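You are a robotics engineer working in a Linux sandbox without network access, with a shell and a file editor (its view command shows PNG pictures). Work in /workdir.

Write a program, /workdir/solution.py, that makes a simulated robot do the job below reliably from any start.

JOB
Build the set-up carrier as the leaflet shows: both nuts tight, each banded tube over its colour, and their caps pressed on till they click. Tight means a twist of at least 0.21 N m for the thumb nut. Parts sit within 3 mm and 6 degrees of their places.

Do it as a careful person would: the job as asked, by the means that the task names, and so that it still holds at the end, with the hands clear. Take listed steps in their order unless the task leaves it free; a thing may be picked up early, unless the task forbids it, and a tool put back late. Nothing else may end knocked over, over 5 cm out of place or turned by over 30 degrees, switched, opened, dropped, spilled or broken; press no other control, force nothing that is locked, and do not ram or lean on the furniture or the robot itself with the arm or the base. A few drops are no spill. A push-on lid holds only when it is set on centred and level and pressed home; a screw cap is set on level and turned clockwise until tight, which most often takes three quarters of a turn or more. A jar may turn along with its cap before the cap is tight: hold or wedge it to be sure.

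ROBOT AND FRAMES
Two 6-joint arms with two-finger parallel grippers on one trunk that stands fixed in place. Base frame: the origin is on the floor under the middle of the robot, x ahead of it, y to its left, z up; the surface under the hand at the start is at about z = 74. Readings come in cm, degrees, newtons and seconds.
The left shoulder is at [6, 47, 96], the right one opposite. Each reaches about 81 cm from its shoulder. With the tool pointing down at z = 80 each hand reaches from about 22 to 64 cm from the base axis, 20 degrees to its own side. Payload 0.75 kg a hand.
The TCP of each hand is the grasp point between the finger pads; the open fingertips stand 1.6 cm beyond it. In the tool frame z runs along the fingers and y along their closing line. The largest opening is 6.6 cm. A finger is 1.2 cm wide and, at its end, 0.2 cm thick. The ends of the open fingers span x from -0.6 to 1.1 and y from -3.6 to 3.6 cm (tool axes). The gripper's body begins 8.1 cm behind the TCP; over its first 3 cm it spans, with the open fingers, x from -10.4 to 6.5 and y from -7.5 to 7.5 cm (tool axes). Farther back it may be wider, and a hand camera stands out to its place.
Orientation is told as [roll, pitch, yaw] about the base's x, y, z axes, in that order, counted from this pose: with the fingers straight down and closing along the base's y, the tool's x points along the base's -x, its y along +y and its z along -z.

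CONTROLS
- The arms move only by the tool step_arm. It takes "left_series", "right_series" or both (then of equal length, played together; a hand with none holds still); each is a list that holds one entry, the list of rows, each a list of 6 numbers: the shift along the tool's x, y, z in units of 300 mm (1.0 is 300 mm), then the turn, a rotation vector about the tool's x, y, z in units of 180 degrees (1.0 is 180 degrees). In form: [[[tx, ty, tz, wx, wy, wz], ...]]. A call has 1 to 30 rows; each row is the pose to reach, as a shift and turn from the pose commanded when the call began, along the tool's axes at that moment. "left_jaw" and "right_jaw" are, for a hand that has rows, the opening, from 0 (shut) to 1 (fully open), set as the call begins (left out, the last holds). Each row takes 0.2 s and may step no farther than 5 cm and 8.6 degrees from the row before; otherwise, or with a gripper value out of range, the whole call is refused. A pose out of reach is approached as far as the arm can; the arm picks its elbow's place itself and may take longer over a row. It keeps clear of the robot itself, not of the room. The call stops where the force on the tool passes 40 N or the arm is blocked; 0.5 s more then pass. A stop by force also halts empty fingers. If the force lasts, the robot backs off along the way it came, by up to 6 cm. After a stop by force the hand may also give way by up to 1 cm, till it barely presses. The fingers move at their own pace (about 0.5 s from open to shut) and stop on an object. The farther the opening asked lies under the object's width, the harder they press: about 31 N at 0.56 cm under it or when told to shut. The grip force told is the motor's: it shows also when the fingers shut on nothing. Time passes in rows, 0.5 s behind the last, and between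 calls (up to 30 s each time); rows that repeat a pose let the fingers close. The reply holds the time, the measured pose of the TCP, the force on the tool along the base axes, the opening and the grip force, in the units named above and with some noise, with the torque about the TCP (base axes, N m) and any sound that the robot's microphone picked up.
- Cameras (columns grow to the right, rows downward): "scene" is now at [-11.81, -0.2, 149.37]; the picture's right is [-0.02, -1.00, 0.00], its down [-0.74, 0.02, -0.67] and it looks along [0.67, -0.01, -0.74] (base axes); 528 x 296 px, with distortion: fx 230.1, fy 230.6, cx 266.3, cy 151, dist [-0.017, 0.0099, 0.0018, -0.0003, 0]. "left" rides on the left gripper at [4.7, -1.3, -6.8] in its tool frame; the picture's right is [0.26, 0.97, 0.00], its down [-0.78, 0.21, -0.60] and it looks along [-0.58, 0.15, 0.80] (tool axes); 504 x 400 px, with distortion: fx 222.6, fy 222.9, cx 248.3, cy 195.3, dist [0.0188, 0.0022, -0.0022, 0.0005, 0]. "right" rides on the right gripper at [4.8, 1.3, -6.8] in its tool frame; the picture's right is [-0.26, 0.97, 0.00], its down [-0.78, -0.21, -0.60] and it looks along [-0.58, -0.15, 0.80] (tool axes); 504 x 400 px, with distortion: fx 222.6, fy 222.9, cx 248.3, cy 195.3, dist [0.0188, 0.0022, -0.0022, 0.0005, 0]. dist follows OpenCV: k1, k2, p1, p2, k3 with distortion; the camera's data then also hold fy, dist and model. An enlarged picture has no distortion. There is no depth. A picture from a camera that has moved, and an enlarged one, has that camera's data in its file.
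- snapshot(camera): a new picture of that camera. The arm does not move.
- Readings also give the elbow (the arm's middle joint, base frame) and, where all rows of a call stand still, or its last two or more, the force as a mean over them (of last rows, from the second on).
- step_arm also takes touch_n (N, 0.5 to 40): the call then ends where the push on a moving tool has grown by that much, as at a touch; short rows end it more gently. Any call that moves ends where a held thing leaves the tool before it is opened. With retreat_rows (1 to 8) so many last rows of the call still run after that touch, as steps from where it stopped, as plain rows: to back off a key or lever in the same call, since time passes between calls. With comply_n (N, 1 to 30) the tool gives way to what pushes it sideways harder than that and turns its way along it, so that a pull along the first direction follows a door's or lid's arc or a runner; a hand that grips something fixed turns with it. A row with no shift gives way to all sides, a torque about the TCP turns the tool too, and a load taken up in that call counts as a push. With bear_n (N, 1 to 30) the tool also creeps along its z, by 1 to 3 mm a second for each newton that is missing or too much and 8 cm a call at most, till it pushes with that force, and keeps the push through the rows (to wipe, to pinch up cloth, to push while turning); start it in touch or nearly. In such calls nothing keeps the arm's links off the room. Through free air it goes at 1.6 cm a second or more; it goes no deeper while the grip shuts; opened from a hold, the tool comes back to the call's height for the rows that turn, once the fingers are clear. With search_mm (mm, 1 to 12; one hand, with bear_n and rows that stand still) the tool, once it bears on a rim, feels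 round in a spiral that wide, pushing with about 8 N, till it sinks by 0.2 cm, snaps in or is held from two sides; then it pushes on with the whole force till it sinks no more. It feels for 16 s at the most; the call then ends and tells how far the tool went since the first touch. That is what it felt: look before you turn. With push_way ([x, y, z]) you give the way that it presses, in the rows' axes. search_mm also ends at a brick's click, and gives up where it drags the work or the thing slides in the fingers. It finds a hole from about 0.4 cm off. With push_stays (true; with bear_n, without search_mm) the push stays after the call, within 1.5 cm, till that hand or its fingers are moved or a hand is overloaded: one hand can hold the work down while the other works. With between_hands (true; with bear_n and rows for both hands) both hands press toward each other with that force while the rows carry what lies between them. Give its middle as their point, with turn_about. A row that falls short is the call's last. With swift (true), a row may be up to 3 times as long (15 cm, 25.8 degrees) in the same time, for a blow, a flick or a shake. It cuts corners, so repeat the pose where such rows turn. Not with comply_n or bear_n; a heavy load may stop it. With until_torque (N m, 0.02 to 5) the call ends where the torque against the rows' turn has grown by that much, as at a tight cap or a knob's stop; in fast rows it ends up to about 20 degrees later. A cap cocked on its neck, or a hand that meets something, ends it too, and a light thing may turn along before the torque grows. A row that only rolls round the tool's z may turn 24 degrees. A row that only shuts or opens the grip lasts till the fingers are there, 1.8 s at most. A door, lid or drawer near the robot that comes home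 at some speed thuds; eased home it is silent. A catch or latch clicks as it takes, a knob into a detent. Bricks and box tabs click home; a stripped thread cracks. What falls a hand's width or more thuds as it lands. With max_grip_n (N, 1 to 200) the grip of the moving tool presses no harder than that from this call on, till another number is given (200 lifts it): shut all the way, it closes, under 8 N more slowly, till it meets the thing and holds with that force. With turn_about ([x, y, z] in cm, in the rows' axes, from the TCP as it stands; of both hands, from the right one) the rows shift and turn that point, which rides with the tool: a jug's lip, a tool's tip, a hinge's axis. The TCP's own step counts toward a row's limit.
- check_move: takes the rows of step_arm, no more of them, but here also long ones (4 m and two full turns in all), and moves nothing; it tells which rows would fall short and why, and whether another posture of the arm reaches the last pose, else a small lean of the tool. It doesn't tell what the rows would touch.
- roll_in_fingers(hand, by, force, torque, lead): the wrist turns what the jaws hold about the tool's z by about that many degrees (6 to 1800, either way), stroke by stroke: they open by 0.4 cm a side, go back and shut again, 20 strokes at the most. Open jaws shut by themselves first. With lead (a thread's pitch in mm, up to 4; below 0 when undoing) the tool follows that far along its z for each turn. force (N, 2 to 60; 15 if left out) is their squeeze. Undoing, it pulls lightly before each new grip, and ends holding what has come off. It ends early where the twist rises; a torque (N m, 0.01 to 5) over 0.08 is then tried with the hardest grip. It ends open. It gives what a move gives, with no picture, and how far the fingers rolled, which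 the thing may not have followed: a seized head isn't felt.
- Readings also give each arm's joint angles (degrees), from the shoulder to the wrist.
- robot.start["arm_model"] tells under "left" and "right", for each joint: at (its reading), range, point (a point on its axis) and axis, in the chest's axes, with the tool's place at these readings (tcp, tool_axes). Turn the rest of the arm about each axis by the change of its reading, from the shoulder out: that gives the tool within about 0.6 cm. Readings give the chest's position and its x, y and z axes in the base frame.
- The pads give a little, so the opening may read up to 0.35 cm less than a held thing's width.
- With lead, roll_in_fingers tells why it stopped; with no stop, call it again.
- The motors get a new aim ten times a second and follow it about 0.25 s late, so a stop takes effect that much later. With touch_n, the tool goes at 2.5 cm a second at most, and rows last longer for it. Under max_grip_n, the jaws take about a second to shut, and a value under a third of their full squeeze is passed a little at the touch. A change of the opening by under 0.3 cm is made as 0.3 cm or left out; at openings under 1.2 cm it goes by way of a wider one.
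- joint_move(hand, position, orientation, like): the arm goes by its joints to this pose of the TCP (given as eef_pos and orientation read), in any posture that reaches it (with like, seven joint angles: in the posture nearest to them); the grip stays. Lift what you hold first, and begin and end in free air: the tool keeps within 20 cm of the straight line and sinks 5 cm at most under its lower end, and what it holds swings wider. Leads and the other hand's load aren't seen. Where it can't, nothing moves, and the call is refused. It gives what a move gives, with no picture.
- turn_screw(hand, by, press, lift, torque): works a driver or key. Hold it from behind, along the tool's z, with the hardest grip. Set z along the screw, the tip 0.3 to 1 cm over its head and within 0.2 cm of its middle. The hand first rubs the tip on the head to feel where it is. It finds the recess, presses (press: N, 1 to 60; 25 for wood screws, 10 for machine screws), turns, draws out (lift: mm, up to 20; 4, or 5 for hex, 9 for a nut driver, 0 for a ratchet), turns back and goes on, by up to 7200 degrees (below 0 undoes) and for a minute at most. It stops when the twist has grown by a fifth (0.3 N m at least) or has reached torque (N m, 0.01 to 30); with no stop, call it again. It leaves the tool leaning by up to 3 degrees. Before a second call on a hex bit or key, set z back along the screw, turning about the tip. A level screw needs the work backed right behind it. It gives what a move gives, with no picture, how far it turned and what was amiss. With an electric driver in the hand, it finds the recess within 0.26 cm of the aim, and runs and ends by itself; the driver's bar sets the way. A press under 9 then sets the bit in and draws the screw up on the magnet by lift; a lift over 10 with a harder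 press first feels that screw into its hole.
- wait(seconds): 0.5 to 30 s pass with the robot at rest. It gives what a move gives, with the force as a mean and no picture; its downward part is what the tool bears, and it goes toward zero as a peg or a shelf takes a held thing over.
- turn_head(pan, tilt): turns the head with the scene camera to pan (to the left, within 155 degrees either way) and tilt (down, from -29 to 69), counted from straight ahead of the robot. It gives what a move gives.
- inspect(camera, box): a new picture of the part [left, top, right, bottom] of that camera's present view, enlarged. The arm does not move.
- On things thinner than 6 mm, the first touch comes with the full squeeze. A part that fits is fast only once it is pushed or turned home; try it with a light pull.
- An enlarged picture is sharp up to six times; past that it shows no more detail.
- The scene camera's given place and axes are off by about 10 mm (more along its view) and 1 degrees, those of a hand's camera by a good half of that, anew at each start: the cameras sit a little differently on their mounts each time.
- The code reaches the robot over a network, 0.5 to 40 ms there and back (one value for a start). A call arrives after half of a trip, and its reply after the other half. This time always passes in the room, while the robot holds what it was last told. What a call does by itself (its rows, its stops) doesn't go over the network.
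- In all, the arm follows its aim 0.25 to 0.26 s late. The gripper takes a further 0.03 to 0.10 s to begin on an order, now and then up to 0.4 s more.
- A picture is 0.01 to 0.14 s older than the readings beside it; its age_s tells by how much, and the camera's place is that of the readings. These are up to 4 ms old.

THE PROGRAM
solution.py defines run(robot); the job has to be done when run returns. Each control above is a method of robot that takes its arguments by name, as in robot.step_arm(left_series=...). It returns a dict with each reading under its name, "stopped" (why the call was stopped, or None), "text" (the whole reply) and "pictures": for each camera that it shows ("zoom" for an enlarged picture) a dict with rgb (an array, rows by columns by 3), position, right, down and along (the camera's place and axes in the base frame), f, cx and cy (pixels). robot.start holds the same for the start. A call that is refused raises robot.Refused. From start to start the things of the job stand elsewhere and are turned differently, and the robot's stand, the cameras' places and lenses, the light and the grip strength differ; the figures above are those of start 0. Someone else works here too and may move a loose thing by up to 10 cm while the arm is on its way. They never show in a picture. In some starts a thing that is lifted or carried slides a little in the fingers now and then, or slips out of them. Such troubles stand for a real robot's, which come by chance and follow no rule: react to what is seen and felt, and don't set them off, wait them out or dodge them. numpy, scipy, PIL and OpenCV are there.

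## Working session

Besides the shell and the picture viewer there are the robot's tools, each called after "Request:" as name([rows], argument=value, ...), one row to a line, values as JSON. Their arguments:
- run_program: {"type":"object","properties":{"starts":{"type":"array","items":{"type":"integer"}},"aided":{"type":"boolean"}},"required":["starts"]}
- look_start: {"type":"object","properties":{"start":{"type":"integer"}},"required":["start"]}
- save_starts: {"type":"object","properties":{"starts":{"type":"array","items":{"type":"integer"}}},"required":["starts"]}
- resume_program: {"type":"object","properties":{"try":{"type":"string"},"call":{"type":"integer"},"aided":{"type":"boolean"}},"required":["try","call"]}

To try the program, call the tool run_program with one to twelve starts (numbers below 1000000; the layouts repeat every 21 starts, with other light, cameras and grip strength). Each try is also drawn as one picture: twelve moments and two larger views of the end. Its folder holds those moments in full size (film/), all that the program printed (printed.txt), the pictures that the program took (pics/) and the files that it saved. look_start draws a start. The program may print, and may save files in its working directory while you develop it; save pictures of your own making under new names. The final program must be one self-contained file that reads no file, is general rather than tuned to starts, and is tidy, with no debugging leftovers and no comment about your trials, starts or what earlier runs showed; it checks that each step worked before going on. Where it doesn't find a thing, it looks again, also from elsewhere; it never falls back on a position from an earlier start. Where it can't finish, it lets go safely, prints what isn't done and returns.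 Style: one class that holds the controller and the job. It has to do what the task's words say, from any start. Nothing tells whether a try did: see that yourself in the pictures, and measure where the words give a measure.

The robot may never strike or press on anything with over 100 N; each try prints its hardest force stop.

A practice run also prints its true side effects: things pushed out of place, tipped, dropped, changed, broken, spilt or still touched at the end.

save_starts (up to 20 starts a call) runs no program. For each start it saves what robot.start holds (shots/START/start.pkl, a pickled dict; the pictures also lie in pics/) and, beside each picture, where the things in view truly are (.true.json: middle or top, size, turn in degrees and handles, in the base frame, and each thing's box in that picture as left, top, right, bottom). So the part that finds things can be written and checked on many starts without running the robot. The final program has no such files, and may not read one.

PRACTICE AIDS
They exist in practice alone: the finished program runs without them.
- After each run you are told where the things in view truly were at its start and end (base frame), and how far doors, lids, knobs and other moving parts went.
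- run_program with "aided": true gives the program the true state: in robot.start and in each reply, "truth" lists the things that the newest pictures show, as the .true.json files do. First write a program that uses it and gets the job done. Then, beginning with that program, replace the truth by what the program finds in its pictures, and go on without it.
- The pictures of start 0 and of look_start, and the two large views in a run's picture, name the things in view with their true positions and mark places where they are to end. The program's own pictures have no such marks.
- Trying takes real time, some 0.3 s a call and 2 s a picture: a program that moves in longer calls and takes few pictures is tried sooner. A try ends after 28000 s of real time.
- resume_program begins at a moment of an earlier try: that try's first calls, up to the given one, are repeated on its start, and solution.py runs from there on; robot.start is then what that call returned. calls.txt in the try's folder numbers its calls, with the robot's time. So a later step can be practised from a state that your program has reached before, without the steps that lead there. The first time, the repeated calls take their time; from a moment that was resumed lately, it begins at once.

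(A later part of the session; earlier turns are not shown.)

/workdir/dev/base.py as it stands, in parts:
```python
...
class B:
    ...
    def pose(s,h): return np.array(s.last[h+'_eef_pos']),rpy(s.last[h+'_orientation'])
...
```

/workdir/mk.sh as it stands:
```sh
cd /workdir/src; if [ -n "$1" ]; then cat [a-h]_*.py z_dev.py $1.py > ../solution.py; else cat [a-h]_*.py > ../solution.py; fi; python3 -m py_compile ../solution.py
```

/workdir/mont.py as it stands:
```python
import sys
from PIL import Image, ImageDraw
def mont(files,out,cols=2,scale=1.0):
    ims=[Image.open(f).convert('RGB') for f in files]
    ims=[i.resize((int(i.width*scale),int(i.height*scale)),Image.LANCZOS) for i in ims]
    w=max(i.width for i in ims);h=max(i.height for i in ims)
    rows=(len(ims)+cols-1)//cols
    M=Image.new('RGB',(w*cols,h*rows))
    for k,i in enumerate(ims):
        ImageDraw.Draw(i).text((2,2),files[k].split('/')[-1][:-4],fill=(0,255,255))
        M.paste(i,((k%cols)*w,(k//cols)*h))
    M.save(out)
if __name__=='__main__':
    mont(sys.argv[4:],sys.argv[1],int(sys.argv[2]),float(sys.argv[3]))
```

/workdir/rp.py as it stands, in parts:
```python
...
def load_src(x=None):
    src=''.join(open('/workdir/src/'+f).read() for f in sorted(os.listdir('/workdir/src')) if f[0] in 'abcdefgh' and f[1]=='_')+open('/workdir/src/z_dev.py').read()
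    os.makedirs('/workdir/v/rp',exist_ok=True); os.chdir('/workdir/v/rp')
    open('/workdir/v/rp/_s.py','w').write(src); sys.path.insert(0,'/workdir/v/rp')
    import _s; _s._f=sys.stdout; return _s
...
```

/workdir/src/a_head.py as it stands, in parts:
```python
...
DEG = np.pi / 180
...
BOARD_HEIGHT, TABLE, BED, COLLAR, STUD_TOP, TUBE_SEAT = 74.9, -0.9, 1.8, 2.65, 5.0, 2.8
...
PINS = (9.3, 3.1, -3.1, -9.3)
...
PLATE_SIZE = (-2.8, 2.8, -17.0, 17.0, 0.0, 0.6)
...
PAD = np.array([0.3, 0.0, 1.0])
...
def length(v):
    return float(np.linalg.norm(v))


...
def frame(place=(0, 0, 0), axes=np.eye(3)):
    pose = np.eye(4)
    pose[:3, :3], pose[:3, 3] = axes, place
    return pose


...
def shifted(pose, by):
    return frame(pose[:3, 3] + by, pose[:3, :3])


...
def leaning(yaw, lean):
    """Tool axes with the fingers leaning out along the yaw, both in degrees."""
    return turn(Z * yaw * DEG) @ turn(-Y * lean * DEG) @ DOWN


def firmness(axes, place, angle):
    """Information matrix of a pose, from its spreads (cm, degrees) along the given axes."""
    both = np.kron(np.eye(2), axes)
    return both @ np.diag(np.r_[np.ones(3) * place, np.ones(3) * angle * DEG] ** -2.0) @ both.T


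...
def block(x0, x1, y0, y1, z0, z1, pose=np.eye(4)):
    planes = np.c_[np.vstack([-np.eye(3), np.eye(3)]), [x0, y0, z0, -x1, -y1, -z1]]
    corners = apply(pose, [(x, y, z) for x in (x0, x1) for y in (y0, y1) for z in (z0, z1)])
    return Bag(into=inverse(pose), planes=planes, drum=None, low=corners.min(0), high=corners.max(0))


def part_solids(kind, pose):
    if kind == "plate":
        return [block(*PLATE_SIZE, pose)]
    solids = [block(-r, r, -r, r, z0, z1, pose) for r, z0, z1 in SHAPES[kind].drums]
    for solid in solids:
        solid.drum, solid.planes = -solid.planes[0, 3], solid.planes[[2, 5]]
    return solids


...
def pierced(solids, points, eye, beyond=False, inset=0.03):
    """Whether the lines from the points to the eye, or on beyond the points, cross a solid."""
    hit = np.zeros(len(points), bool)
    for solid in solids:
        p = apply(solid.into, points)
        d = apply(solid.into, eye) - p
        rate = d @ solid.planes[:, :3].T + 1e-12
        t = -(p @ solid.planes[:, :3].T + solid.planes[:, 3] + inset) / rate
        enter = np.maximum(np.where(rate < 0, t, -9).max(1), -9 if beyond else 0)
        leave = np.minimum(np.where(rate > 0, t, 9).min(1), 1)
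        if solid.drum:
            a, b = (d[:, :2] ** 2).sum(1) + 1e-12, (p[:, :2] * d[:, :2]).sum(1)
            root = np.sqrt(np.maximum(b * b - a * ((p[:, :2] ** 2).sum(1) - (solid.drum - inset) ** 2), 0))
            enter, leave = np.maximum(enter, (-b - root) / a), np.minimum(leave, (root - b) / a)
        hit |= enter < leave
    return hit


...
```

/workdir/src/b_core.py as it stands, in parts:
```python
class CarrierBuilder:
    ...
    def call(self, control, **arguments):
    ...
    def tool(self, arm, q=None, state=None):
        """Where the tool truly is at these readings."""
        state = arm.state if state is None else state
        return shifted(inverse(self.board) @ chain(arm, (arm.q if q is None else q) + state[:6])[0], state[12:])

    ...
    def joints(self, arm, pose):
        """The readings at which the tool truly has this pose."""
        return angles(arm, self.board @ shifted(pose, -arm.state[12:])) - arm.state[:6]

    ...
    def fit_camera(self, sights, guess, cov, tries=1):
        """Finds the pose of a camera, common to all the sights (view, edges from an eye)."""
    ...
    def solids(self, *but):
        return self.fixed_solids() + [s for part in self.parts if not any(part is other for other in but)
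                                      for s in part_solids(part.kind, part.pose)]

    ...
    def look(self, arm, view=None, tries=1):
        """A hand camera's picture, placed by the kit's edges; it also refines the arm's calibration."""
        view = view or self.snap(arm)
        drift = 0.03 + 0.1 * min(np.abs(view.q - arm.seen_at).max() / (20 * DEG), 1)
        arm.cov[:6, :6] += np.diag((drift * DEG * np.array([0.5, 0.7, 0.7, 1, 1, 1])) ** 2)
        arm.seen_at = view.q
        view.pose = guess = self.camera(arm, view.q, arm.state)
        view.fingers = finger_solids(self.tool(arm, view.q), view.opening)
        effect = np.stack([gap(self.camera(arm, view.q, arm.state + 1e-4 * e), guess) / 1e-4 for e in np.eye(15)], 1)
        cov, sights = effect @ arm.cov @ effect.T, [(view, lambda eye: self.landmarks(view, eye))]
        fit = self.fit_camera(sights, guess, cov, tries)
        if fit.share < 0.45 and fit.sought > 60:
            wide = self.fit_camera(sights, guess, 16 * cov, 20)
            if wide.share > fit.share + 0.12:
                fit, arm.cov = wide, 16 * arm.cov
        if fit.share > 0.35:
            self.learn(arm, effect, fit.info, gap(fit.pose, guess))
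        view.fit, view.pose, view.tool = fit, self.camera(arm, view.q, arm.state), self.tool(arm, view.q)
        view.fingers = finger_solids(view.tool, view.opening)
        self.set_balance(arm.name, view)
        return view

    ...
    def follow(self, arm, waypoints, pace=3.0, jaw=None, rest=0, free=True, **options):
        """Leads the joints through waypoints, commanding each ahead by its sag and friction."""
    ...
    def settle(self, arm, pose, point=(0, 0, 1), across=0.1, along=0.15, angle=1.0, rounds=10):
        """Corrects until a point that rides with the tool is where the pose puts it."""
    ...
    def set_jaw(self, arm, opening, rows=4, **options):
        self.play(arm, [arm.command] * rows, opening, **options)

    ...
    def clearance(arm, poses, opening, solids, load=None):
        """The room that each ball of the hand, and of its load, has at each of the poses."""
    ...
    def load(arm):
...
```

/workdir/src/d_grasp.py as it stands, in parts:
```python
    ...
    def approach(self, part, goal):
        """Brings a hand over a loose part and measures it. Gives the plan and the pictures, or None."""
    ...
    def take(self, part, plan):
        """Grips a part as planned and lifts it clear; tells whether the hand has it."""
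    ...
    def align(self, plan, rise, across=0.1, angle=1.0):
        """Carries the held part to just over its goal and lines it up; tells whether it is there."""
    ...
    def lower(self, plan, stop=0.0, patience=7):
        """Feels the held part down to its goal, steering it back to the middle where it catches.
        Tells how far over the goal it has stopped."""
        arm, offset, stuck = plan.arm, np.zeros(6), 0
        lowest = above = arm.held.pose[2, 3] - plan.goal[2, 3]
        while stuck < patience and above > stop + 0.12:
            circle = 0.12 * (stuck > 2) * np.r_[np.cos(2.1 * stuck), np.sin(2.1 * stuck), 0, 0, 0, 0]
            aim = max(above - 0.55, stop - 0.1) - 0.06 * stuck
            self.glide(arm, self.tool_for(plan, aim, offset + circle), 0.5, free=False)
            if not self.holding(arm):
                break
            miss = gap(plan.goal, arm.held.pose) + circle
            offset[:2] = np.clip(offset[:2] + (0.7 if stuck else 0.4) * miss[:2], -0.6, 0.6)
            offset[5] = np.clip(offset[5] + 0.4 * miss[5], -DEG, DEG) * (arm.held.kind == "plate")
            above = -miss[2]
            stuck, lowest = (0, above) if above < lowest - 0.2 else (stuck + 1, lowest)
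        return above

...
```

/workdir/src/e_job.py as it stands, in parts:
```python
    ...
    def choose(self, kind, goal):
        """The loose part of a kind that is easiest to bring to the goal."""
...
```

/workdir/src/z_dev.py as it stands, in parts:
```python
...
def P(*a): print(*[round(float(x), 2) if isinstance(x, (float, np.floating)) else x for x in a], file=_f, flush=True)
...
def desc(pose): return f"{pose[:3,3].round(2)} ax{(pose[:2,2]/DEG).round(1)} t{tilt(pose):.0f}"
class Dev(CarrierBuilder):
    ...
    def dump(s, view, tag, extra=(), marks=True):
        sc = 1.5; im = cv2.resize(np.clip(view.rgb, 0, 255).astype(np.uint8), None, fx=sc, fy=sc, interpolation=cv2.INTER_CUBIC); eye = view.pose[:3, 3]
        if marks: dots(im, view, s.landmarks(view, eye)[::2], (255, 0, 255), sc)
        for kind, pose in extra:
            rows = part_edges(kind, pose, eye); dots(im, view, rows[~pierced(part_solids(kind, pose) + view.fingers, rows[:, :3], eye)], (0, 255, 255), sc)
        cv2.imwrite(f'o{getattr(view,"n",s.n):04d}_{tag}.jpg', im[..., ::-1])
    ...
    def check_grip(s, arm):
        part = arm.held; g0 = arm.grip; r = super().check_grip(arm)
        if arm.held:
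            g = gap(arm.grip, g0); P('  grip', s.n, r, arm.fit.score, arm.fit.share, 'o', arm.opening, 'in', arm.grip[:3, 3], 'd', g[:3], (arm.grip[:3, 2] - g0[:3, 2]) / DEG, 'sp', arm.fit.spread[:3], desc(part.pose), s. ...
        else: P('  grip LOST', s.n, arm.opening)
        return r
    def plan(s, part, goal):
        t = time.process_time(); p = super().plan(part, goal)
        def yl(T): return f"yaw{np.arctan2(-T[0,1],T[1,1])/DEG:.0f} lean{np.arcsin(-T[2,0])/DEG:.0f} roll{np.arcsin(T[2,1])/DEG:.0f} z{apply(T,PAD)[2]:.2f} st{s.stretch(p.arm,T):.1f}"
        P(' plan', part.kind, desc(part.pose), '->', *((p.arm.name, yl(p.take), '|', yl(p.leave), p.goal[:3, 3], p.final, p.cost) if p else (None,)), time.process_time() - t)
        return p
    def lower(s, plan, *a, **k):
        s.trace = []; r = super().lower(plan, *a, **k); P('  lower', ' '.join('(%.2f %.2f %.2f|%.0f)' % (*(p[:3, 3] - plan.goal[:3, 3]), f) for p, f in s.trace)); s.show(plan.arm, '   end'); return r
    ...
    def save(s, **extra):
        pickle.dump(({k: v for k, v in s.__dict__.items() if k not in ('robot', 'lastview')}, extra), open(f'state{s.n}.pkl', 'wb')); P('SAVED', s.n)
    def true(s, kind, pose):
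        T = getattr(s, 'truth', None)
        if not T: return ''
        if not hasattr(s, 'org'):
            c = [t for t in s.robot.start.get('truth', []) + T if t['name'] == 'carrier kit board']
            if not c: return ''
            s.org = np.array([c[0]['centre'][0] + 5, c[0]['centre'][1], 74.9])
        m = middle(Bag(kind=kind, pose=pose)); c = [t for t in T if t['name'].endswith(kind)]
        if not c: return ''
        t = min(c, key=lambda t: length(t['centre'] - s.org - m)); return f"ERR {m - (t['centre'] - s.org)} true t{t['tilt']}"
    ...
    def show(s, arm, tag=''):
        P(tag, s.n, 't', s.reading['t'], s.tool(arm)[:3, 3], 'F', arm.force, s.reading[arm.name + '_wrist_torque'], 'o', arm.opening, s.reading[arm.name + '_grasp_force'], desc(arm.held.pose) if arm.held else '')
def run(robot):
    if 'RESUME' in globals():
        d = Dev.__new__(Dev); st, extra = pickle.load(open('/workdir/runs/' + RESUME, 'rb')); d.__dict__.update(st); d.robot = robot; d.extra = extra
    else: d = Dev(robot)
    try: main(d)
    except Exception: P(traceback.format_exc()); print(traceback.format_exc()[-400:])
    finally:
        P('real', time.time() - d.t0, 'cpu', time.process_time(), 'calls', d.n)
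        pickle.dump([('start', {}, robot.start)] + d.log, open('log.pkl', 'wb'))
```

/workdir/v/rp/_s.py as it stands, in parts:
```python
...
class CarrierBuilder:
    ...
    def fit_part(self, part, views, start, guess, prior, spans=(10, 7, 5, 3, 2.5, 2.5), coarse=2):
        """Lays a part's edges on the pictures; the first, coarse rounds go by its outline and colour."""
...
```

```bash
cd /workdir && grep -hE "lower|SEATED|SAVED" runs/012_start4/out.txt | cut -c1-330;  for s in 14 6; do sed -n '/plate plan/,$p' runs/012_start$s/out.txt | cut -c1-330; done; python3 mont.py v/a.png 2 1 $(ls runs/012_start14/o*grip.jpg | tail -n 4)
```

```text
  lower (0.13 0.10 0.61|4) (0.20 0.11 0.52|6) (0.08 0.03 0.06|3)
 SEATED 54 cup True [ 0.09 -9.31  1.76] ax[-0.5  0.2] t1 0.81 0.68 
  lower (-0.03 -0.11 0.65|-3) (-0.04 -0.04 0.17|2) (0.05 -0.02 0.11|5)
 SEATED 82 cup True [ 0.05 -3.05  1.84] ax[ 0.1 -0. ] t0 0.85 0.74 
  lower (0.19 -0.16 0.71|-4) (0.19 -0.19 0.66|-3) (0.03 -0.02 0.52|-3) (-0.03 0.02 -0.08|4)
 SEATED 104 cup True [0.04 3.14 1.77] ax[-0.4  0. ] t0 0.85 0.73 
  lower (0.01 -0.03 0.47|1) (0.06 -0.03 0.22|7) (0.02 -0.01 0.22|-2) (0.03 -0.02 0.20|3) (0.04 -0.01 0.18|10) (0.03 0.01 0.19|6) (0.03 -0.01 0.18|8) (0.03 0.00 0.18|6) (0.04 -0.00 0.19|6)
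 SEATED 135 cup True [0.04 9.32 1.76] ax[-0.1 -0.2] t0 0.84 0.73 
SAVED 135
  lower (-0.06 -0.08 4.38|-2) (-0.01 -0.05 3.71|0) (-0.05 -0.10 2.88|1) (0.08 -0.01 2.19|0) (-0.06 -0.10 1.36|0)
 SEATED 164 plate True [-0.03 -0.07  2.77] ax[ 0.  -0.4] t0 0.86 0.86 ERR [0.07 0.02 0.17] true t0
SAVED 164
plate plan right [-13.5    0.2    2.34] 9.0 0.0 57.03
  grip 142 True 0.87 0.87 o 5.55 in [ 0.44 -0.01  0.99] d [-0.01 -0.07  0.02] [ 0.08  0.31 -0.01] sp [0.01 0.01 0.01] [-13.42   0.     1.38] ax[-0.3 -0.1] t0 ERR [-0.02  0.   -0.02] true t0
 142 t 190.8 [-13.43   0.28   2.43] F [2.  1.2 5.9] [-0.16, 0.33, 0.14] o 5.55 27.7 [-13.42   0.     1.38] ax[-0.3 -0.1] t0
 143 t 192.2 [-13.59   0.     3.93] F [-0.5  0.  -7.7] [0.1, -0.02, 0.08] o 5.55 27.9 [-13.59  -0.29   2.89] ax[0.1 0.8] t1
  grip 144 True 0.87 0.87 o 5.55 in [ 0.44 -0.01  1.  ] d [-0.01 -0.    0.01] [ 0.24  0.09 -0.04] sp [0.01 0.01 0.01] [-13.61  -0.28   2.81] ax[0.1 0.6] t1 ERR [-0.01  0.02 -0.09] true t1
  look 146 r 0.89/66 [0.1 0.  9.7] d [0.22 0.03 0.33] [ 0.29 -0.46 -0.18]
  grip 146 True 0.84 0.84 o 5.55 in [ 0.44 -0.01  1.  ] d [ 0.01 -0.   -0.01] [-0.03 -0.19  0.  ] sp [0.01 0.01 0.01] [ 0.14 -0.28  8.62] ax[0.2 0.2] t0 ERR [ 0.24 -0.08  0.12] true t1
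  look 151 r 0.89/64 [0.  0.7 7.8] d [ 0.07  0.52 -0.89] [ 0.41 -0.49  0.65]
  grip 151 True 0.85 0.85 o 5.55 in [ 0.44 -0.02  0.99] d [-0.   -0.   -0.01] [ 0.18  0.18 -0.03] sp [0.01 0.01 0.01] [0.02 0.45 6.71] ax[-0.5 -0.2] t1 ERR [ 0.32  0.55 -0.69] true t1
  look 155 r 0.88/64 [-0.3  0.4  8.8] d [-0.17  0.08  0.1 ] [-0.38 -0.12 -0.27]
  grip 155 True 0.84 0.84 o 5.55 in [ 0.44 -0.02  0.98] d [-0.    0.   -0.01] [ 0.1  -0.22 -0.02] sp [0.01 0.01 0.01] [-0.26  0.08  7.76] ax[0.1 0.3] t0 ERR [ 0.24  0.59 -0.64] true t1
  grip 157 True 0.84 0.84 o 5.55 in [ 0.43 -0.01  0.99] d [-0.01  0.    0.  ] [ 0.08 -0.07 -0.01] sp [0.01 0.01 0.01] [-0.01  0.11  7.83] ax[0.  0.3] t0 ERR [ 0.19  0.71 -0.57] true t1
  lower (0.16 0.10 4.83|-1) (0.08 -0.04 4.30|-3) (0.16 0.03 4.08|4) (0.19 0.09 4.07|8) (0.17 0.08 4.06|2) (0.16 0.07 4.06|2) (0.16 0.08 4.06|7) (0.04 -0.01 4.06|5) (-0.01 -0.03 4.06|7) (-0.11 -0.11 4.05|5) (-0.07 -0.02 4.05|4) (-0.03 0.02 4.04|9) (-0.02 0.04 4.04|6)
   end 170 t 214.9 [-0.04  0.3   7.73] F [-10.4  -9.5   6. ] [0.02, -0.05, 0.08] o 5.55 27.8 [-0.02  0.04  6.69] ax[-0.8 -0.8] t1
above 4.04
  look 171 r 0.45/229 [0.  0.3 7.8] d [ 0.05 -0.02  0.04] [ 0.35 -0.15  0.  ]
  grip 171 True 0.83 0.83 o 5.55 in [ 0.45 -0.01  1.  ] d [0.02 0.01 0.01] [-0.86  0.2   0.14] sp [0.01 0.01 0.01] [0.03 0.01 6.71] ax[-1.2 -0.3] t1 ERR [ 0.22  0.61 -0.59] true t0
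  look 175 r 0.63/400 [-0.8 -1.  16.3] d [-0.7  -0.78  0.23] [1.07 2.24 0.34]
 SEATED 175 plate False [ 0.13 -0.35  2.6 ] ax[-0.2  3.4] t3 0.24 0.24 ERR [ 0.33  0.36 -4.7 ] true t0
SAVED 175
real 338.19 cpu 24.58 calls 175
plate plan left [-13.5    3.01   2.37] 27.0 1.5 58.75
  grip 140 True 0.76 0.76 o 5.56 in [-2.37 -0.    2.22] d [-0.05  0.01  0.05] [ 0.09 -0.28 -0.05] sp [0.01 0.01 0.01] [-13.5   -0.07   1.37] ax[-0.2  0.1] t0 ERR [ 0.    0.03 -0.03] true t0
 140 t 190.7 [-13.48   3.04   2.28] F [-3.8  4.   4.4] [-0.13, 0.17, -0.2] o 5.56 26.9 [-13.5   -0.07   1.37] ax[-0.2  0.1] t0
 141 t 192.1 [-13.73   3.19   3.7 ] F [ 0.8  0.4 -7.2] [0.01, -0.07, 0.03] o 5.56 26.9 [-13.78   0.09   2.76] ax[ 0.4 -0.4] t1
  grip 142 True 0.74 0.74 o 5.56 in [-2.36 -0.    2.19] d [ 0.01  0.   -0.02] [ 0.09  0.24 -0.05] sp [0.01 0.01 0.01] [-13.8    0.1    2.78] ax[ 0.7 -0.3] t1 ERR [ 0.01 -0.   -0.02] true t1
  grip 144 True 0.79 0.79 o 5.56 in [-2.36 -0.01  2.2 ] d [-0. -0.  0.] [-0.02  0.15  0.01] sp [0.01 0.01 0.01] [-0.18  0.15  8.34] ax[ 0.7 -0.4] t1 ERR [0.02 0.05 0.04] true t1
  grip 146 True 0.81 0.81 o 5.56 in [-2.36 -0.    2.2 ] d [0.   0.01 0.01] [-0.03 -0.04  0.02] sp [0.01 0.01 0.01] [0.05 0.   7.68] ax[-0.  -0.2] t0 ERR [-0.05  0.    0.08] true t0
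  lower (0.25 -0.05 4.79|-0) (0.24 -0.09 4.74|-3) (-0.14 0.10 3.81|0) (-0.14 0.08 3.27|0) (0.02 0.02 2.62|-0) (-0.10 0.04 1.79|1) (0.04 -0.02 1.39|0)
   end 153 t 202.6 [0.03 3.08 4.96] F [-17.5   9.2   0.4] [0.12, 0.02, 0.01] o 5.56 27.1 [ 0.04 -0.02  4.04] ax[ 0.1 -0.2] t0
above 1.39
  look 154 l 0.53/386 [0.1 3.1 4.9] d [ 0.03  0.01 -0.1 ] [ 0.06 -0.05  0.11]
  grip 154 True 0.78 0.78 o 5.56 in [-2.32 -0.01  2.22] d [ 0.04 -0.    0.02] [-0.51 -0.25  0.26] sp [0.03 0.05 0.06] [0.07 0.02 3.91] ax[-0.2 -0.8] t1 ERR [-0.03  0.02 -0.09] true t1
  look 158 l 0.60/391 [ 0.4  3.8 14.1] d [-0.01  0.05  0.01] [ 0.03  0.06 -0.03]
 SEATED 158 plate True [ 0.1  -0.16  2.63] ax[-1.  -0.1] t1 0.8 0.8 ERR [-0.01 -0.16  0.03] true t0
SAVED 158
real 303.7 cpu 26.09 calls 158
```

View /workdir/v/a.png

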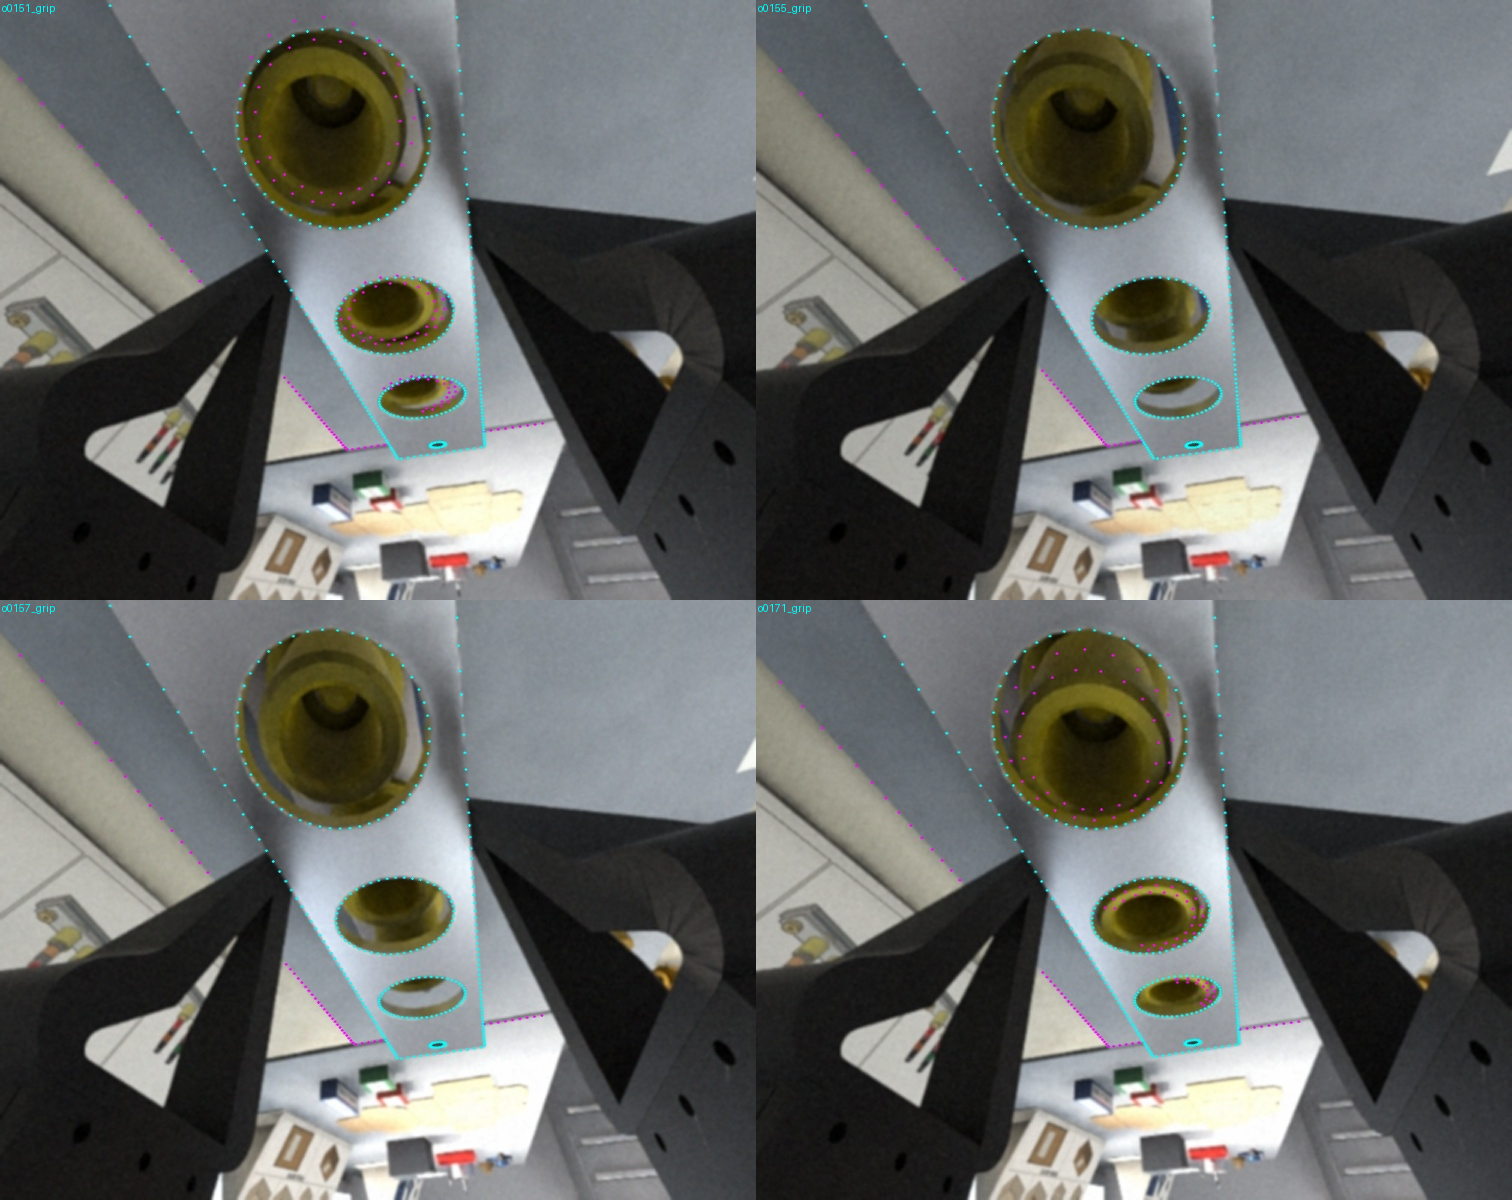

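```bash
cd /workdir && python3 - <<'EOF'
p='src/a_head.py'; s=open(p).read()
s=s.replace('''        return [block(*PLATE_SIZE, pose)]
''','''        return [Bag(holes=True, **vars(block(*PLATE_SIZE, pose)))]
''')
s=s.replace('''        hit |= enter < leave
''','''        if hasattr(solid, "holes"):
            ends = np.stack([p + d * enter[:, None], p + d * leave[:, None]])
            leave[(np.hypot(ends[..., :1], ends[..., 1:2] - PINS) < 2.04).all(0).any(1)] = -99
        hit |= enter < leave
''')
open(p,'w').write(s)
p='src/b_core.py'; s=open(p).read()
s=s.replace("drift = 0.03 + 0.1 *","drift = 0.02 + 0.06 *")
s=s.replace('''        if fit.share < 0.45 and fit.sought > 60:
            wide = self.fit_camera(sights, guess, 16 * cov, 20)
            if wide.share > fit.share + 0.12:
                fit, arm.cov = wide, 16 * arm.cov
''','''        if fit.share < 0.5 and fit.sought > 200:
            wide = self.fit_camera(sights, guess, 25 * cov, 20)
            if wide.share > max(fit.share + 0.15, 0.55):
                fit, arm.cov = wide, 25 * arm.cov
''')
open(p,'w').write(s)
p='src/d_grasp.py'; s=open(p).read()
s=s.replace("while stuck < patience and above > stop + 0.12:","while stuck < patience and above > stop + (0.3 if stuck else 0.12):")
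open(p,'w').write(s)
p='src/z_dev.py'; s=open(p).read()
s=s.replace("""            c = [t for t in s.robot.start.get('truth', []) + T if t['name'] == 'carrier kit board']
            if not c: return ''
            s.org = np.array([c[0]['centre'][0] + 5, c[0]['centre'][1], 74.9])
""","""            s.org = np.r_[np.round((s.board[:2, 3] - 4) / 5) * 5 + 4, 74.9]
""")
s=s.replace("pickle.load(open('/workdir/runs/' + RESUME, 'rb')); d.__dict__","min((pickle.load(open('/workdir/runs/' + r, 'rb')) for r in RESUME), key=lambda x: abs(x[0]['reading']['t'] - robot.start.get('t', 0)) if 't' in robot.start else min(length(np.array(x[0]['reading'][c + '_eef_pos']) - p['position']) + 0 for c, p in robot.start['pictures'].items()) % 8.2); d.__dict__")
open(p,'w').write(s)
EOF
cat > src/x4.py <<'EOF'
RESUME=['012_start4/state164.pkl']
def nutlook(d,a,nut,goal,tag):
    v=d.look(a); fits=[d.fit_part(nut,[v],shifted(goal,Z*z),shifted(goal,Z*z),firmness(np.eye(3),(0.2,0.2,1),5)) for z in (0,0.6,1.2,1.8)]
    f=max(fits,key=lambda f:f.score); P(tag,d.n,desc(f.pose),f.score,f.share,[(t['centre'],t['yaw'],t['tilt']) for t in d.truth if 'nut' in t['name']]); d.dump(v,'nut',[('nut',f.pose)]); nut.pose=f.pose
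def main(d):
    d.plate.pose=frame((0,0,COLLAR))
    goal=frame((0,15.5,COLLAR+0.6))
    nut=d.choose('nut',goal); plan=d.approach(nut,goal); a=plan.arm
    plan.take=plan.take@frame((0.3,0,0)); d.take(nut,plan)
    d.align(plan,2.1,0.06); d.save(plan=plan,nut=nut)
    P('above',d.lower(plan,0,4)); d.check_grip(a); d.save(plan=plan,nut=nut)
    a.held=None; nut.place='loose'
    for k in range(5):
        r=d.call('roll_in_fingers',hand=a.name,by=360,lead=1.25,torque=0.3); d.show(a); nutlook(d,a,nut,goal,'NUT')
EOF
sh mk.sh x4
```

```text
(no output)
```

Request:
resume_program(try="012_start4", call=164, aided=true)

```text
start 4: the program ran to its end; ended at 368 s after 36 calls; force stops 0; side effects: none; picture: runs/013_start4/film.png
truly, at the start (base frame, cm): short yellow cup middle [67.7, 30.5, 77.2], turned -95.0 degrees; short yellow cup middle [60.0, 30.0, 77.6], turned -90.0 degrees; short yellow cup middle [64.5, -5.1, 77.6], turned -76.0 degrees; short yellow cup middle [45.1, 32.7, 77.6], turned 103.0 degrees; keeper plate middle [40.5, -1.0, 76.6], turned -90.0 degrees; blue-banded master tube middle [52.5, -24.5, 80.4], turned -90.0 degrees; white-banded master tube middle [60.5, -24.5, 80.4], turned -90.0 degrees; green-banded master tube middle [52.5, -31.5, 80.4], turned -90.0 degrees; orange-banded master tube middle [60.5, -31.5, 80.4], turned -90.0 degrees; thumb nut middle [35.0, 28.3, 75.7], turned 61.0 degrees; thumb nut middle [52.2, 24.0, 75.7], turned 51.0 degrees; small red cap middle [33.1, 1.6, 75.6], turned 29.0 degrees; small red cap middle [31.8, -36.8, 75.2], turned -65.0 degrees; small red cap middle [31.8, -6.0, 75.3], turned -120.0 degrees; small red cap middle [65.2, -14.1, 75.6], turned -84.0 degrees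; black hose plug middle [60.6, -63.1, 74.7], turned -90.0 degrees
truly, at the end (base frame, cm): short yellow cup middle [54.0, -4.1, 79.4], turned -108.0 degrees; short yellow cup middle [54.0, 2.1, 79.4], turned -116.0 degrees; short yellow cup middle [54.0, -10.3, 79.4], turned -89.0 degrees; short yellow cup middle [54.0, 8.3, 79.4], turned 72.0 degrees; keeper plate middle [54.0, -1.1, 77.8], turned -90.0 degrees; blue-banded master tube middle [52.5, -24.5, 80.4], turned -90.0 degrees; white-banded master tube middle [60.5, -24.5, 80.4], turned -90.0 degrees; green-banded master tube middle [52.5, -31.5, 80.4], turned -90.0 degrees; orange-banded master tube middle [60.5, -31.5, 80.4], turned -90.0 degrees; thumb nut middle [35.0, 28.3, 75.7], turned 61.0 degrees; thumb nut middle [54.0, 14.5, 79.6], turned -111.0 degrees; small red cap middle [33.1, 1.6, 75.6], turned 29.0 degrees; small red cap middle [31.8, -36.8, 75.1], turned -64.0 degrees; small red cap middle [31.8, -6.0, 75.3], turned -120.0 degrees; small red cap middle [65.2, -14.1, 75.6], turned -84.0 degrees; set-up carrier middle [54.0, -1.0, 77.4], turned -90.0 degrees
truly, parts that move: brown mailer right front ear turns from 90 (shut) to 0 (open) degrees: -0 at the start, -0 to -0 on the way, -0 at the end
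```

```bash
cd /workdir && cut -c1-400 runs/013_start4/out.txt; python3 mont.py v/a.png 2 1 $(ls runs/013_start4/o*grip.jpg | tail -n 2) $(ls runs/013_start4/o*_nut.jpg | sed -n '1p;5p')
```

```text
 plan nut [-1.69 25.06 -0.  ] ax[-0. -0.] t0 -> left yaw-26 lean-0 roll0 z1.00 st52.2 | yaw-34 lean-0 roll0 z4.25 st58.7 [ 0.   15.5   3.25] True 2.85 0.34
 plan nut [-1.69 25.06 -0.  ] ax[-0. -0.] t0 -> left yaw-26 lean-0 roll0 z1.00 st52.2 | yaw-34 lean-0 roll0 z4.25 st58.7 [ 0.   15.5   3.25] True 2.85 0.32
  loose nut 1 [-1.74 24.99 -0.  ] ax[-0.  0.] t0 flat 0.84 0.86 ERR [ 0.06 -0.01 -0.  ] true t0
 plan nut [-1.74 24.99 -0.  ] ax[-0.  0.] t0 -> left yaw-26 lean0 roll0 z1.00 st52.2 | yaw-34 lean-0 roll0 z4.25 st58.7 [ 0.   15.5   3.25] True 2.85 0.33
  grip 176 True 0.88 0.89 o 2.7 in [-0.25  0.02  1.99] d [-0.16  0.02 -0.05] [-0.08  0.03 -0.  ] sp [0.06 0.03 0.09] [-1.61 24.92  0.06] ax[0.3 0.3] t0 ERR [-0.    0.02  0.06] true t0
  grip 179 True 0.88 0.87 o 2.7 in [-0.27  0.03  2.  ] d [-0.03  0.01  0.01] [ 0.69 -0.07  0.01] sp [0.06 0.03 0.09] [ 0.04 15.24  6.67] ax[-0.8  0.5] t1 ERR [ 0.03 -0.06 -0.03] true t0
  grip 182 True 0.92 0.9 o 2.7 in [-0.29  0.03  2.01] d [-0.02  0.01  0.02] [ 0.34 -0.03  0.01] sp [0.06 0.03 0.09] [ 0.04 15.47  5.29] ax[-0.4  0.2] t0 ERR [ 0.03 -0.02  0.09] true t1
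SAVED 182
  lower (-0.04 0.03 1.80|4) (0.08 -0.02 1.32|1) (0.08 -0.03 0.76|1) (0.09 -0.05 0.75|11) (0.09 -0.04 0.75|11) (0.09 -0.04 0.75|12) (0.10 -0.05 0.75|12)
   end 189 t 245.3 [-0.13 15.57  6.02] F [ 5.7 -2.5 11.8] [0.14, 0.2, 0.0] o 2.7 29.8 [ 0.1  15.45  4.  ] ax[-0.4  0.4] t1
above 0.75
  grip 190 True 0.91 0.91 o 2.7 in [-0.31  0.03  2.03] d [-0.02  0.    0.02] [ 0.42 -0.11  0.01] sp [0.06 0.03 0.09] [ 0.06 15.45  3.93] ax[-0.7  0.4] t1 ERR [ 0.05 -0.04  0.03] true t0
SAVED 190
   # 191 roll_in_fingers the force on the tool changed by as much as was asked; the commanded pose is now the measured one | stopped: the force on the tool changed by as much as was asked; the commanded pose is now the measured one | fingers rolled: 151.0 | strokes: 3
 191 t 293.2 [ 0.16 15.46  6.53] F [ 9.  -6.   1.8] [-0.29, -0.04, -0.09] o 6.58 0.0 
NUT 192 [-0.08 15.5   3.79] ax[1.2 0.9] t1 0.92 0.92 [([35.0, 28.3, 75.7], 61.0, 0), ([54.0, 14.5, 79.6], -115.0, 0)]
   # 193 roll_in_fingers the arm has no room for the strokes | fingers rolled: 3.0 | strokes: 3 | stopped: the arm has no room for the strokes
 193 t 317.9 [ 0.14 15.42  5.61] F [ 15.7 -11.    1.9] [-0.09, 0.15, 0.02] o 2.91 14.0 
NUT 194 [-0.08 15.54  3.8 ] ax[0.9 0.2] t1 0.9 0.9 [([35.0, 28.3, 75.7], 61.0, 0), ([54.0, 14.5, 79.6], -114.0, 0)]
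   # 195 roll_in_fingers the force on the tool changed by as much as was asked; the commanded pose is now the measured one | stopped: the force on the tool changed by as much as was asked; the commanded pose is now the measured one | fingers rolled: 2.0 | strokes: 2
 195 t 361.1 [ 0.2  15.47  7.32] F [ 7.2 -4.6  0. ] [-0.07, -0.04, -0.02] o 6.56 0.0 
NUT 196 [-0.06 15.52  3.8 ] ax[1.  0.2] t1 0.89 0.91 [([35.0, 28.3, 75.7], 61.0, 0), ([54.0, 14.5, 79.6], -111.0, 0)]
   # 197 roll_in_fingers the jaws are shut, and hold nothing | fingers rolled: 0.0 | strokes: 0 | stopped: the jaws are shut, and hold nothing
 197 t 365.7 [ 0.09 15.52  7.32] F [ 9.5 -7.6  0.7] [0.0, 0.06, 0.12] o 0.0 10.8 
NUT 198 [ 0.01 15.51  4.14] ax[ 2.2 -0.1] t2 0.81 0.89 [([35.0, 28.3, 75.7], 61.0, 0), ([54.0, 14.5, 79.6], -111.0, 0)]
   # 199 roll_in_fingers the jaws are shut, and hold nothing | fingers rolled: 0.0 | strokes: 0 | stopped: the jaws are shut, and hold nothing
 199 t 367.9 [ 0.09 15.49  7.35] F [ 9.7 -7.5 -0.1] [-0.02, 0.06, 0.06] o 0.0 10.5 
NUT 200 [-0.04 15.52  3.97] ax[1.9 0.3] t2 0.83 0.89 [([35.0, 28.3, 75.7], 61.0, 0), ([54.0, 14.5, 79.6], -111.0, 0)]
real 668.98 cpu 3.76 calls 200
```

View /workdir/v/a.png

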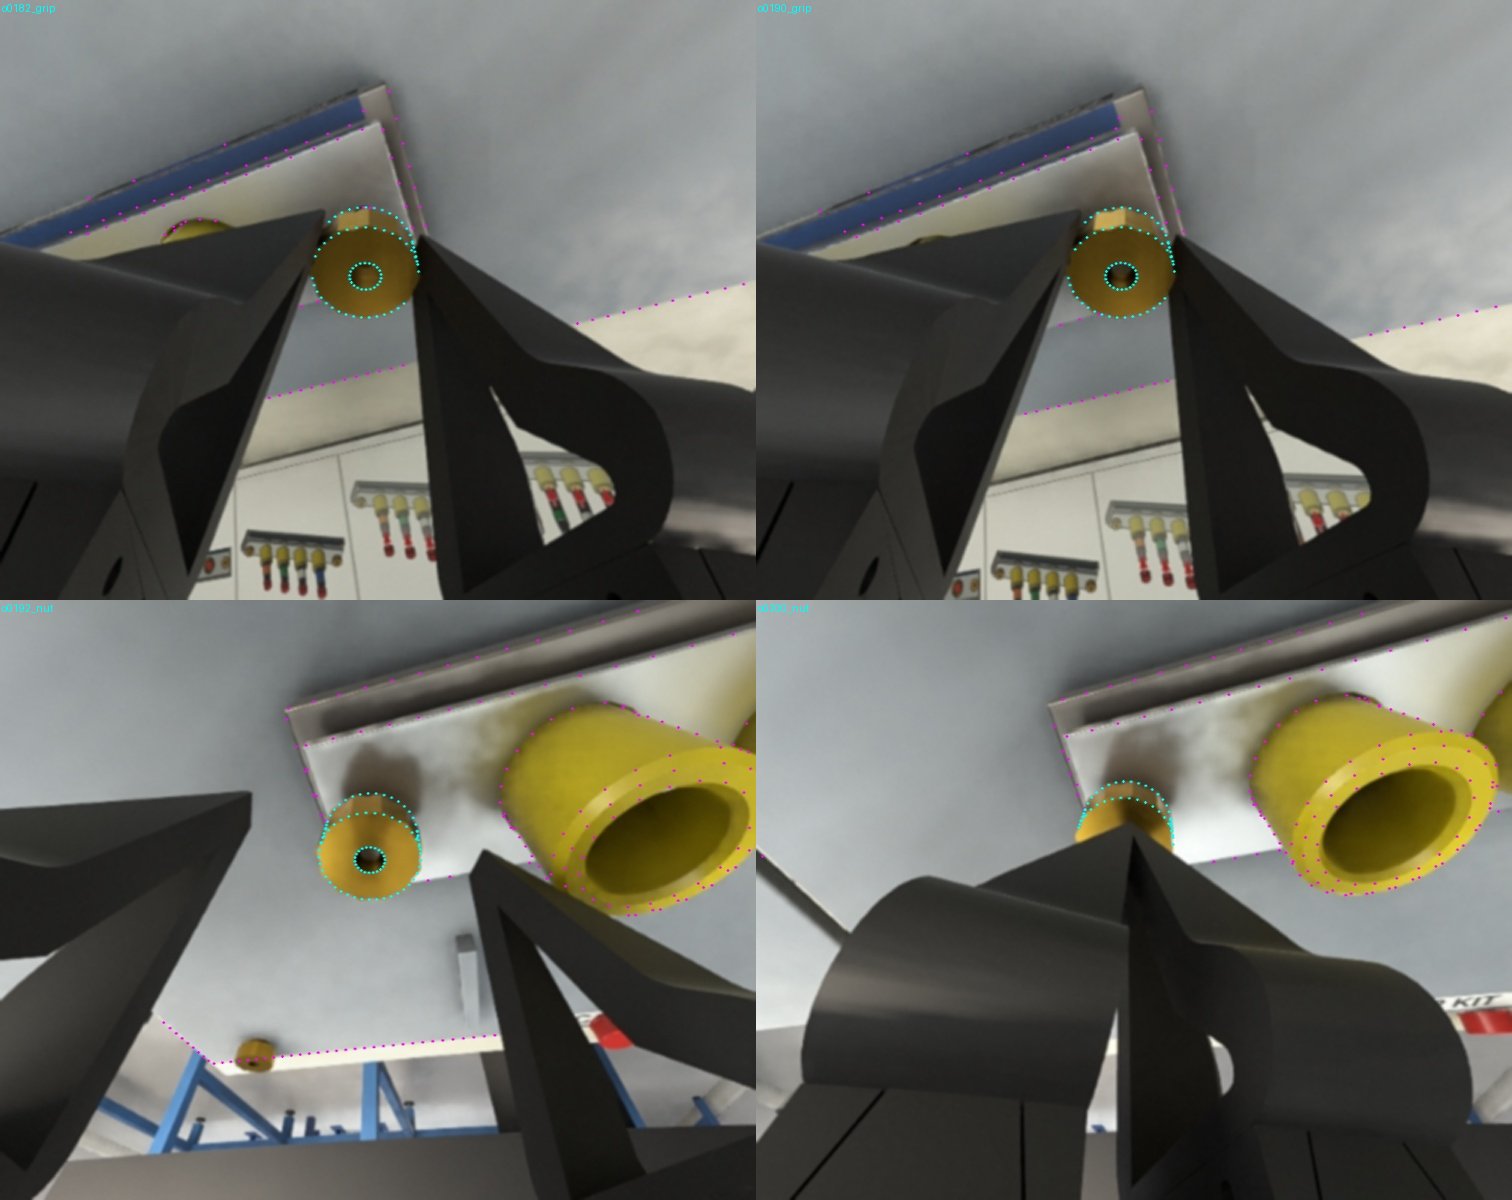

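```bash
cd /workdir && sed -n '1,3p;188,191p' runs/013_start4/calls.txt | cut -c1-150; cat > src/x5.py <<'EOF'
RESUME=['013_start4/state190.pkl']
def nutlook(d,a,nut,goal,tag):
    v=d.look(a); fits=[d.fit_part(nut,[v],shifted(goal,Z*z),shifted(goal,Z*z),firmness(np.eye(3),(0.02,0.02,1),1)) for z in (0,0.6)]
    f=max(fits,key=lambda f:f.score); P(tag,d.n,desc(f.pose),f.score,[(t['centre'],t['foot_top_z'],t['yaw'],t['tilt']) for t in d.truth if 'nut' in t['name'] and t['centre'][2]>78]); d.dump(v,'nut',[('nut',f.pose)]); nut.pose=f.pose
def main(d):
    a=d.left; nut=a.held; goal=frame((0,15.5,COLLAR+0.6)); a.held=None; nut.place='loose'; d.plate.place='on'
    def at(yaw,z): 
        R=leaning(yaw,0); return frame(np.array([0,15.5,z+1.05])-R@PAD,R)
    ys=np.arange(-190,130,10); P(ys, d.clearance(a,[at(y,3.25) for y in ys],3.9,d.solids(nut,d.plate)).min(1))
    z=nut.pose[2,3]; y0=-34
    for k in range(12):
        ok=d.follow(a,[d.joints(a,at(y,z-0.1)) for y in np.linspace(y0,-170,int((y0+170)/5.8)+2)[1:]],free=False,until_torque=0.3)
        T=d.tool(a); P('yaw',np.arctan2(-T[0,1],T[1,1])/DEG,ok); d.show(a)
        d.set_jaw(a,3.9); d.show(a); nutlook(d,a,nut,goal,'NUT'); z=nut.pose[2,3]; y0=0; d.save(z=z)
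        if not ok: break
        d.follow(a,[d.joints(a,at(y,z)) for y in np.linspace(-170,y0,31)[1:]]); d.show(a,'back'); d.settle(a,at(y0,z),PAD,0.12,0.15,2,3)
        d.set_jaw(a,0)
EOF
sh mk.sh x5
```

```text
1 3.3 s step_arm
2 5.7 s step_arm
3 6.8 s turn_head
188 244.4 s step_arm
189 245.3 s step_arm
190 245.3 s snapshot
191 293.2 s roll_in_fingers
```

Request:
resume_program(try="013_start4", call=190, aided=true)

```text
start 4: the program ran to its end; ended at 464 s after 70 calls; force stops 0; side effects: sp nut1 is still touched; picture: runs/014_start4/film.png
truly, at the start (base frame, cm): short yellow cup middle [67.7, 30.5, 77.2], turned -95.0 degrees; short yellow cup middle [60.0, 30.0, 77.6], turned -90.0 degrees; short yellow cup middle [64.5, -5.1, 77.6], turned -76.0 degrees; short yellow cup middle [45.1, 32.7, 77.6], turned 103.0 degrees; keeper plate middle [40.5, -1.0, 76.6], turned -90.0 degrees; blue-banded master tube middle [52.5, -24.5, 80.4], turned -90.0 degrees; white-banded master tube middle [60.5, -24.5, 80.4], turned -90.0 degrees; green-banded master tube middle [52.5, -31.5, 80.4], turned -90.0 degrees; orange-banded master tube middle [60.5, -31.5, 80.4], turned -90.0 degrees; thumb nut middle [35.0, 28.3, 75.7], turned 61.0 degrees; thumb nut middle [52.2, 24.0, 75.7], turned 51.0 degrees; small red cap middle [33.1, 1.6, 75.6], turned 29.0 degrees; small red cap middle [31.8, -36.8, 75.2], turned -65.0 degrees; small red cap middle [31.8, -6.0, 75.3], turned -120.0 degrees; small red cap middle [65.2, -14.1, 75.6], turned -84.0 degrees; black hose plug middle [60.6, -63.1, 74.7], turned -90.0 degrees
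truly, at the end (base frame, cm): short yellow cup middle [54.0, -4.1, 79.4], turned -109.0 degrees; short yellow cup middle [54.0, 2.1, 79.4], turned -116.0 degrees; short yellow cup middle [54.0, -10.3, 79.4], turned -89.0 degrees; short yellow cup middle [54.0, 8.3, 79.4], turned 84.0 degrees; keeper plate middle [54.0, -1.1, 77.8], turned -90.0 degrees; blue-banded master tube middle [52.5, -24.5, 80.4], turned -90.0 degrees; white-banded master tube middle [60.5, -24.5, 80.4], turned -90.0 degrees; green-banded master tube middle [52.5, -31.5, 80.4], turned -90.0 degrees; orange-banded master tube middle [60.5, -31.5, 80.4], turned -90.0 degrees; thumb nut middle [35.0, 28.3, 75.7], turned 61.0 degrees; thumb nut middle [54.0, 14.5, 78.9], turned 176.0 degrees; small red cap middle [33.1, 1.6, 75.6], turned 29.0 degrees; small red cap middle [31.7, -36.8, 75.1], turned -64.0 degrees; small red cap middle [31.8, -6.0, 75.3], turned -120.0 degrees; small red cap middle [65.2, -14.1, 75.6], turned -84.0 degrees; set-up carrier middle [54.0, -1.0, 77.4], turned -90.0 degrees
truly, parts that move: brown mailer right front ear turns from 90 (shut) to 0 (open) degrees: -0 at the start, -0 to -0 on the way, -0 at the end
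```

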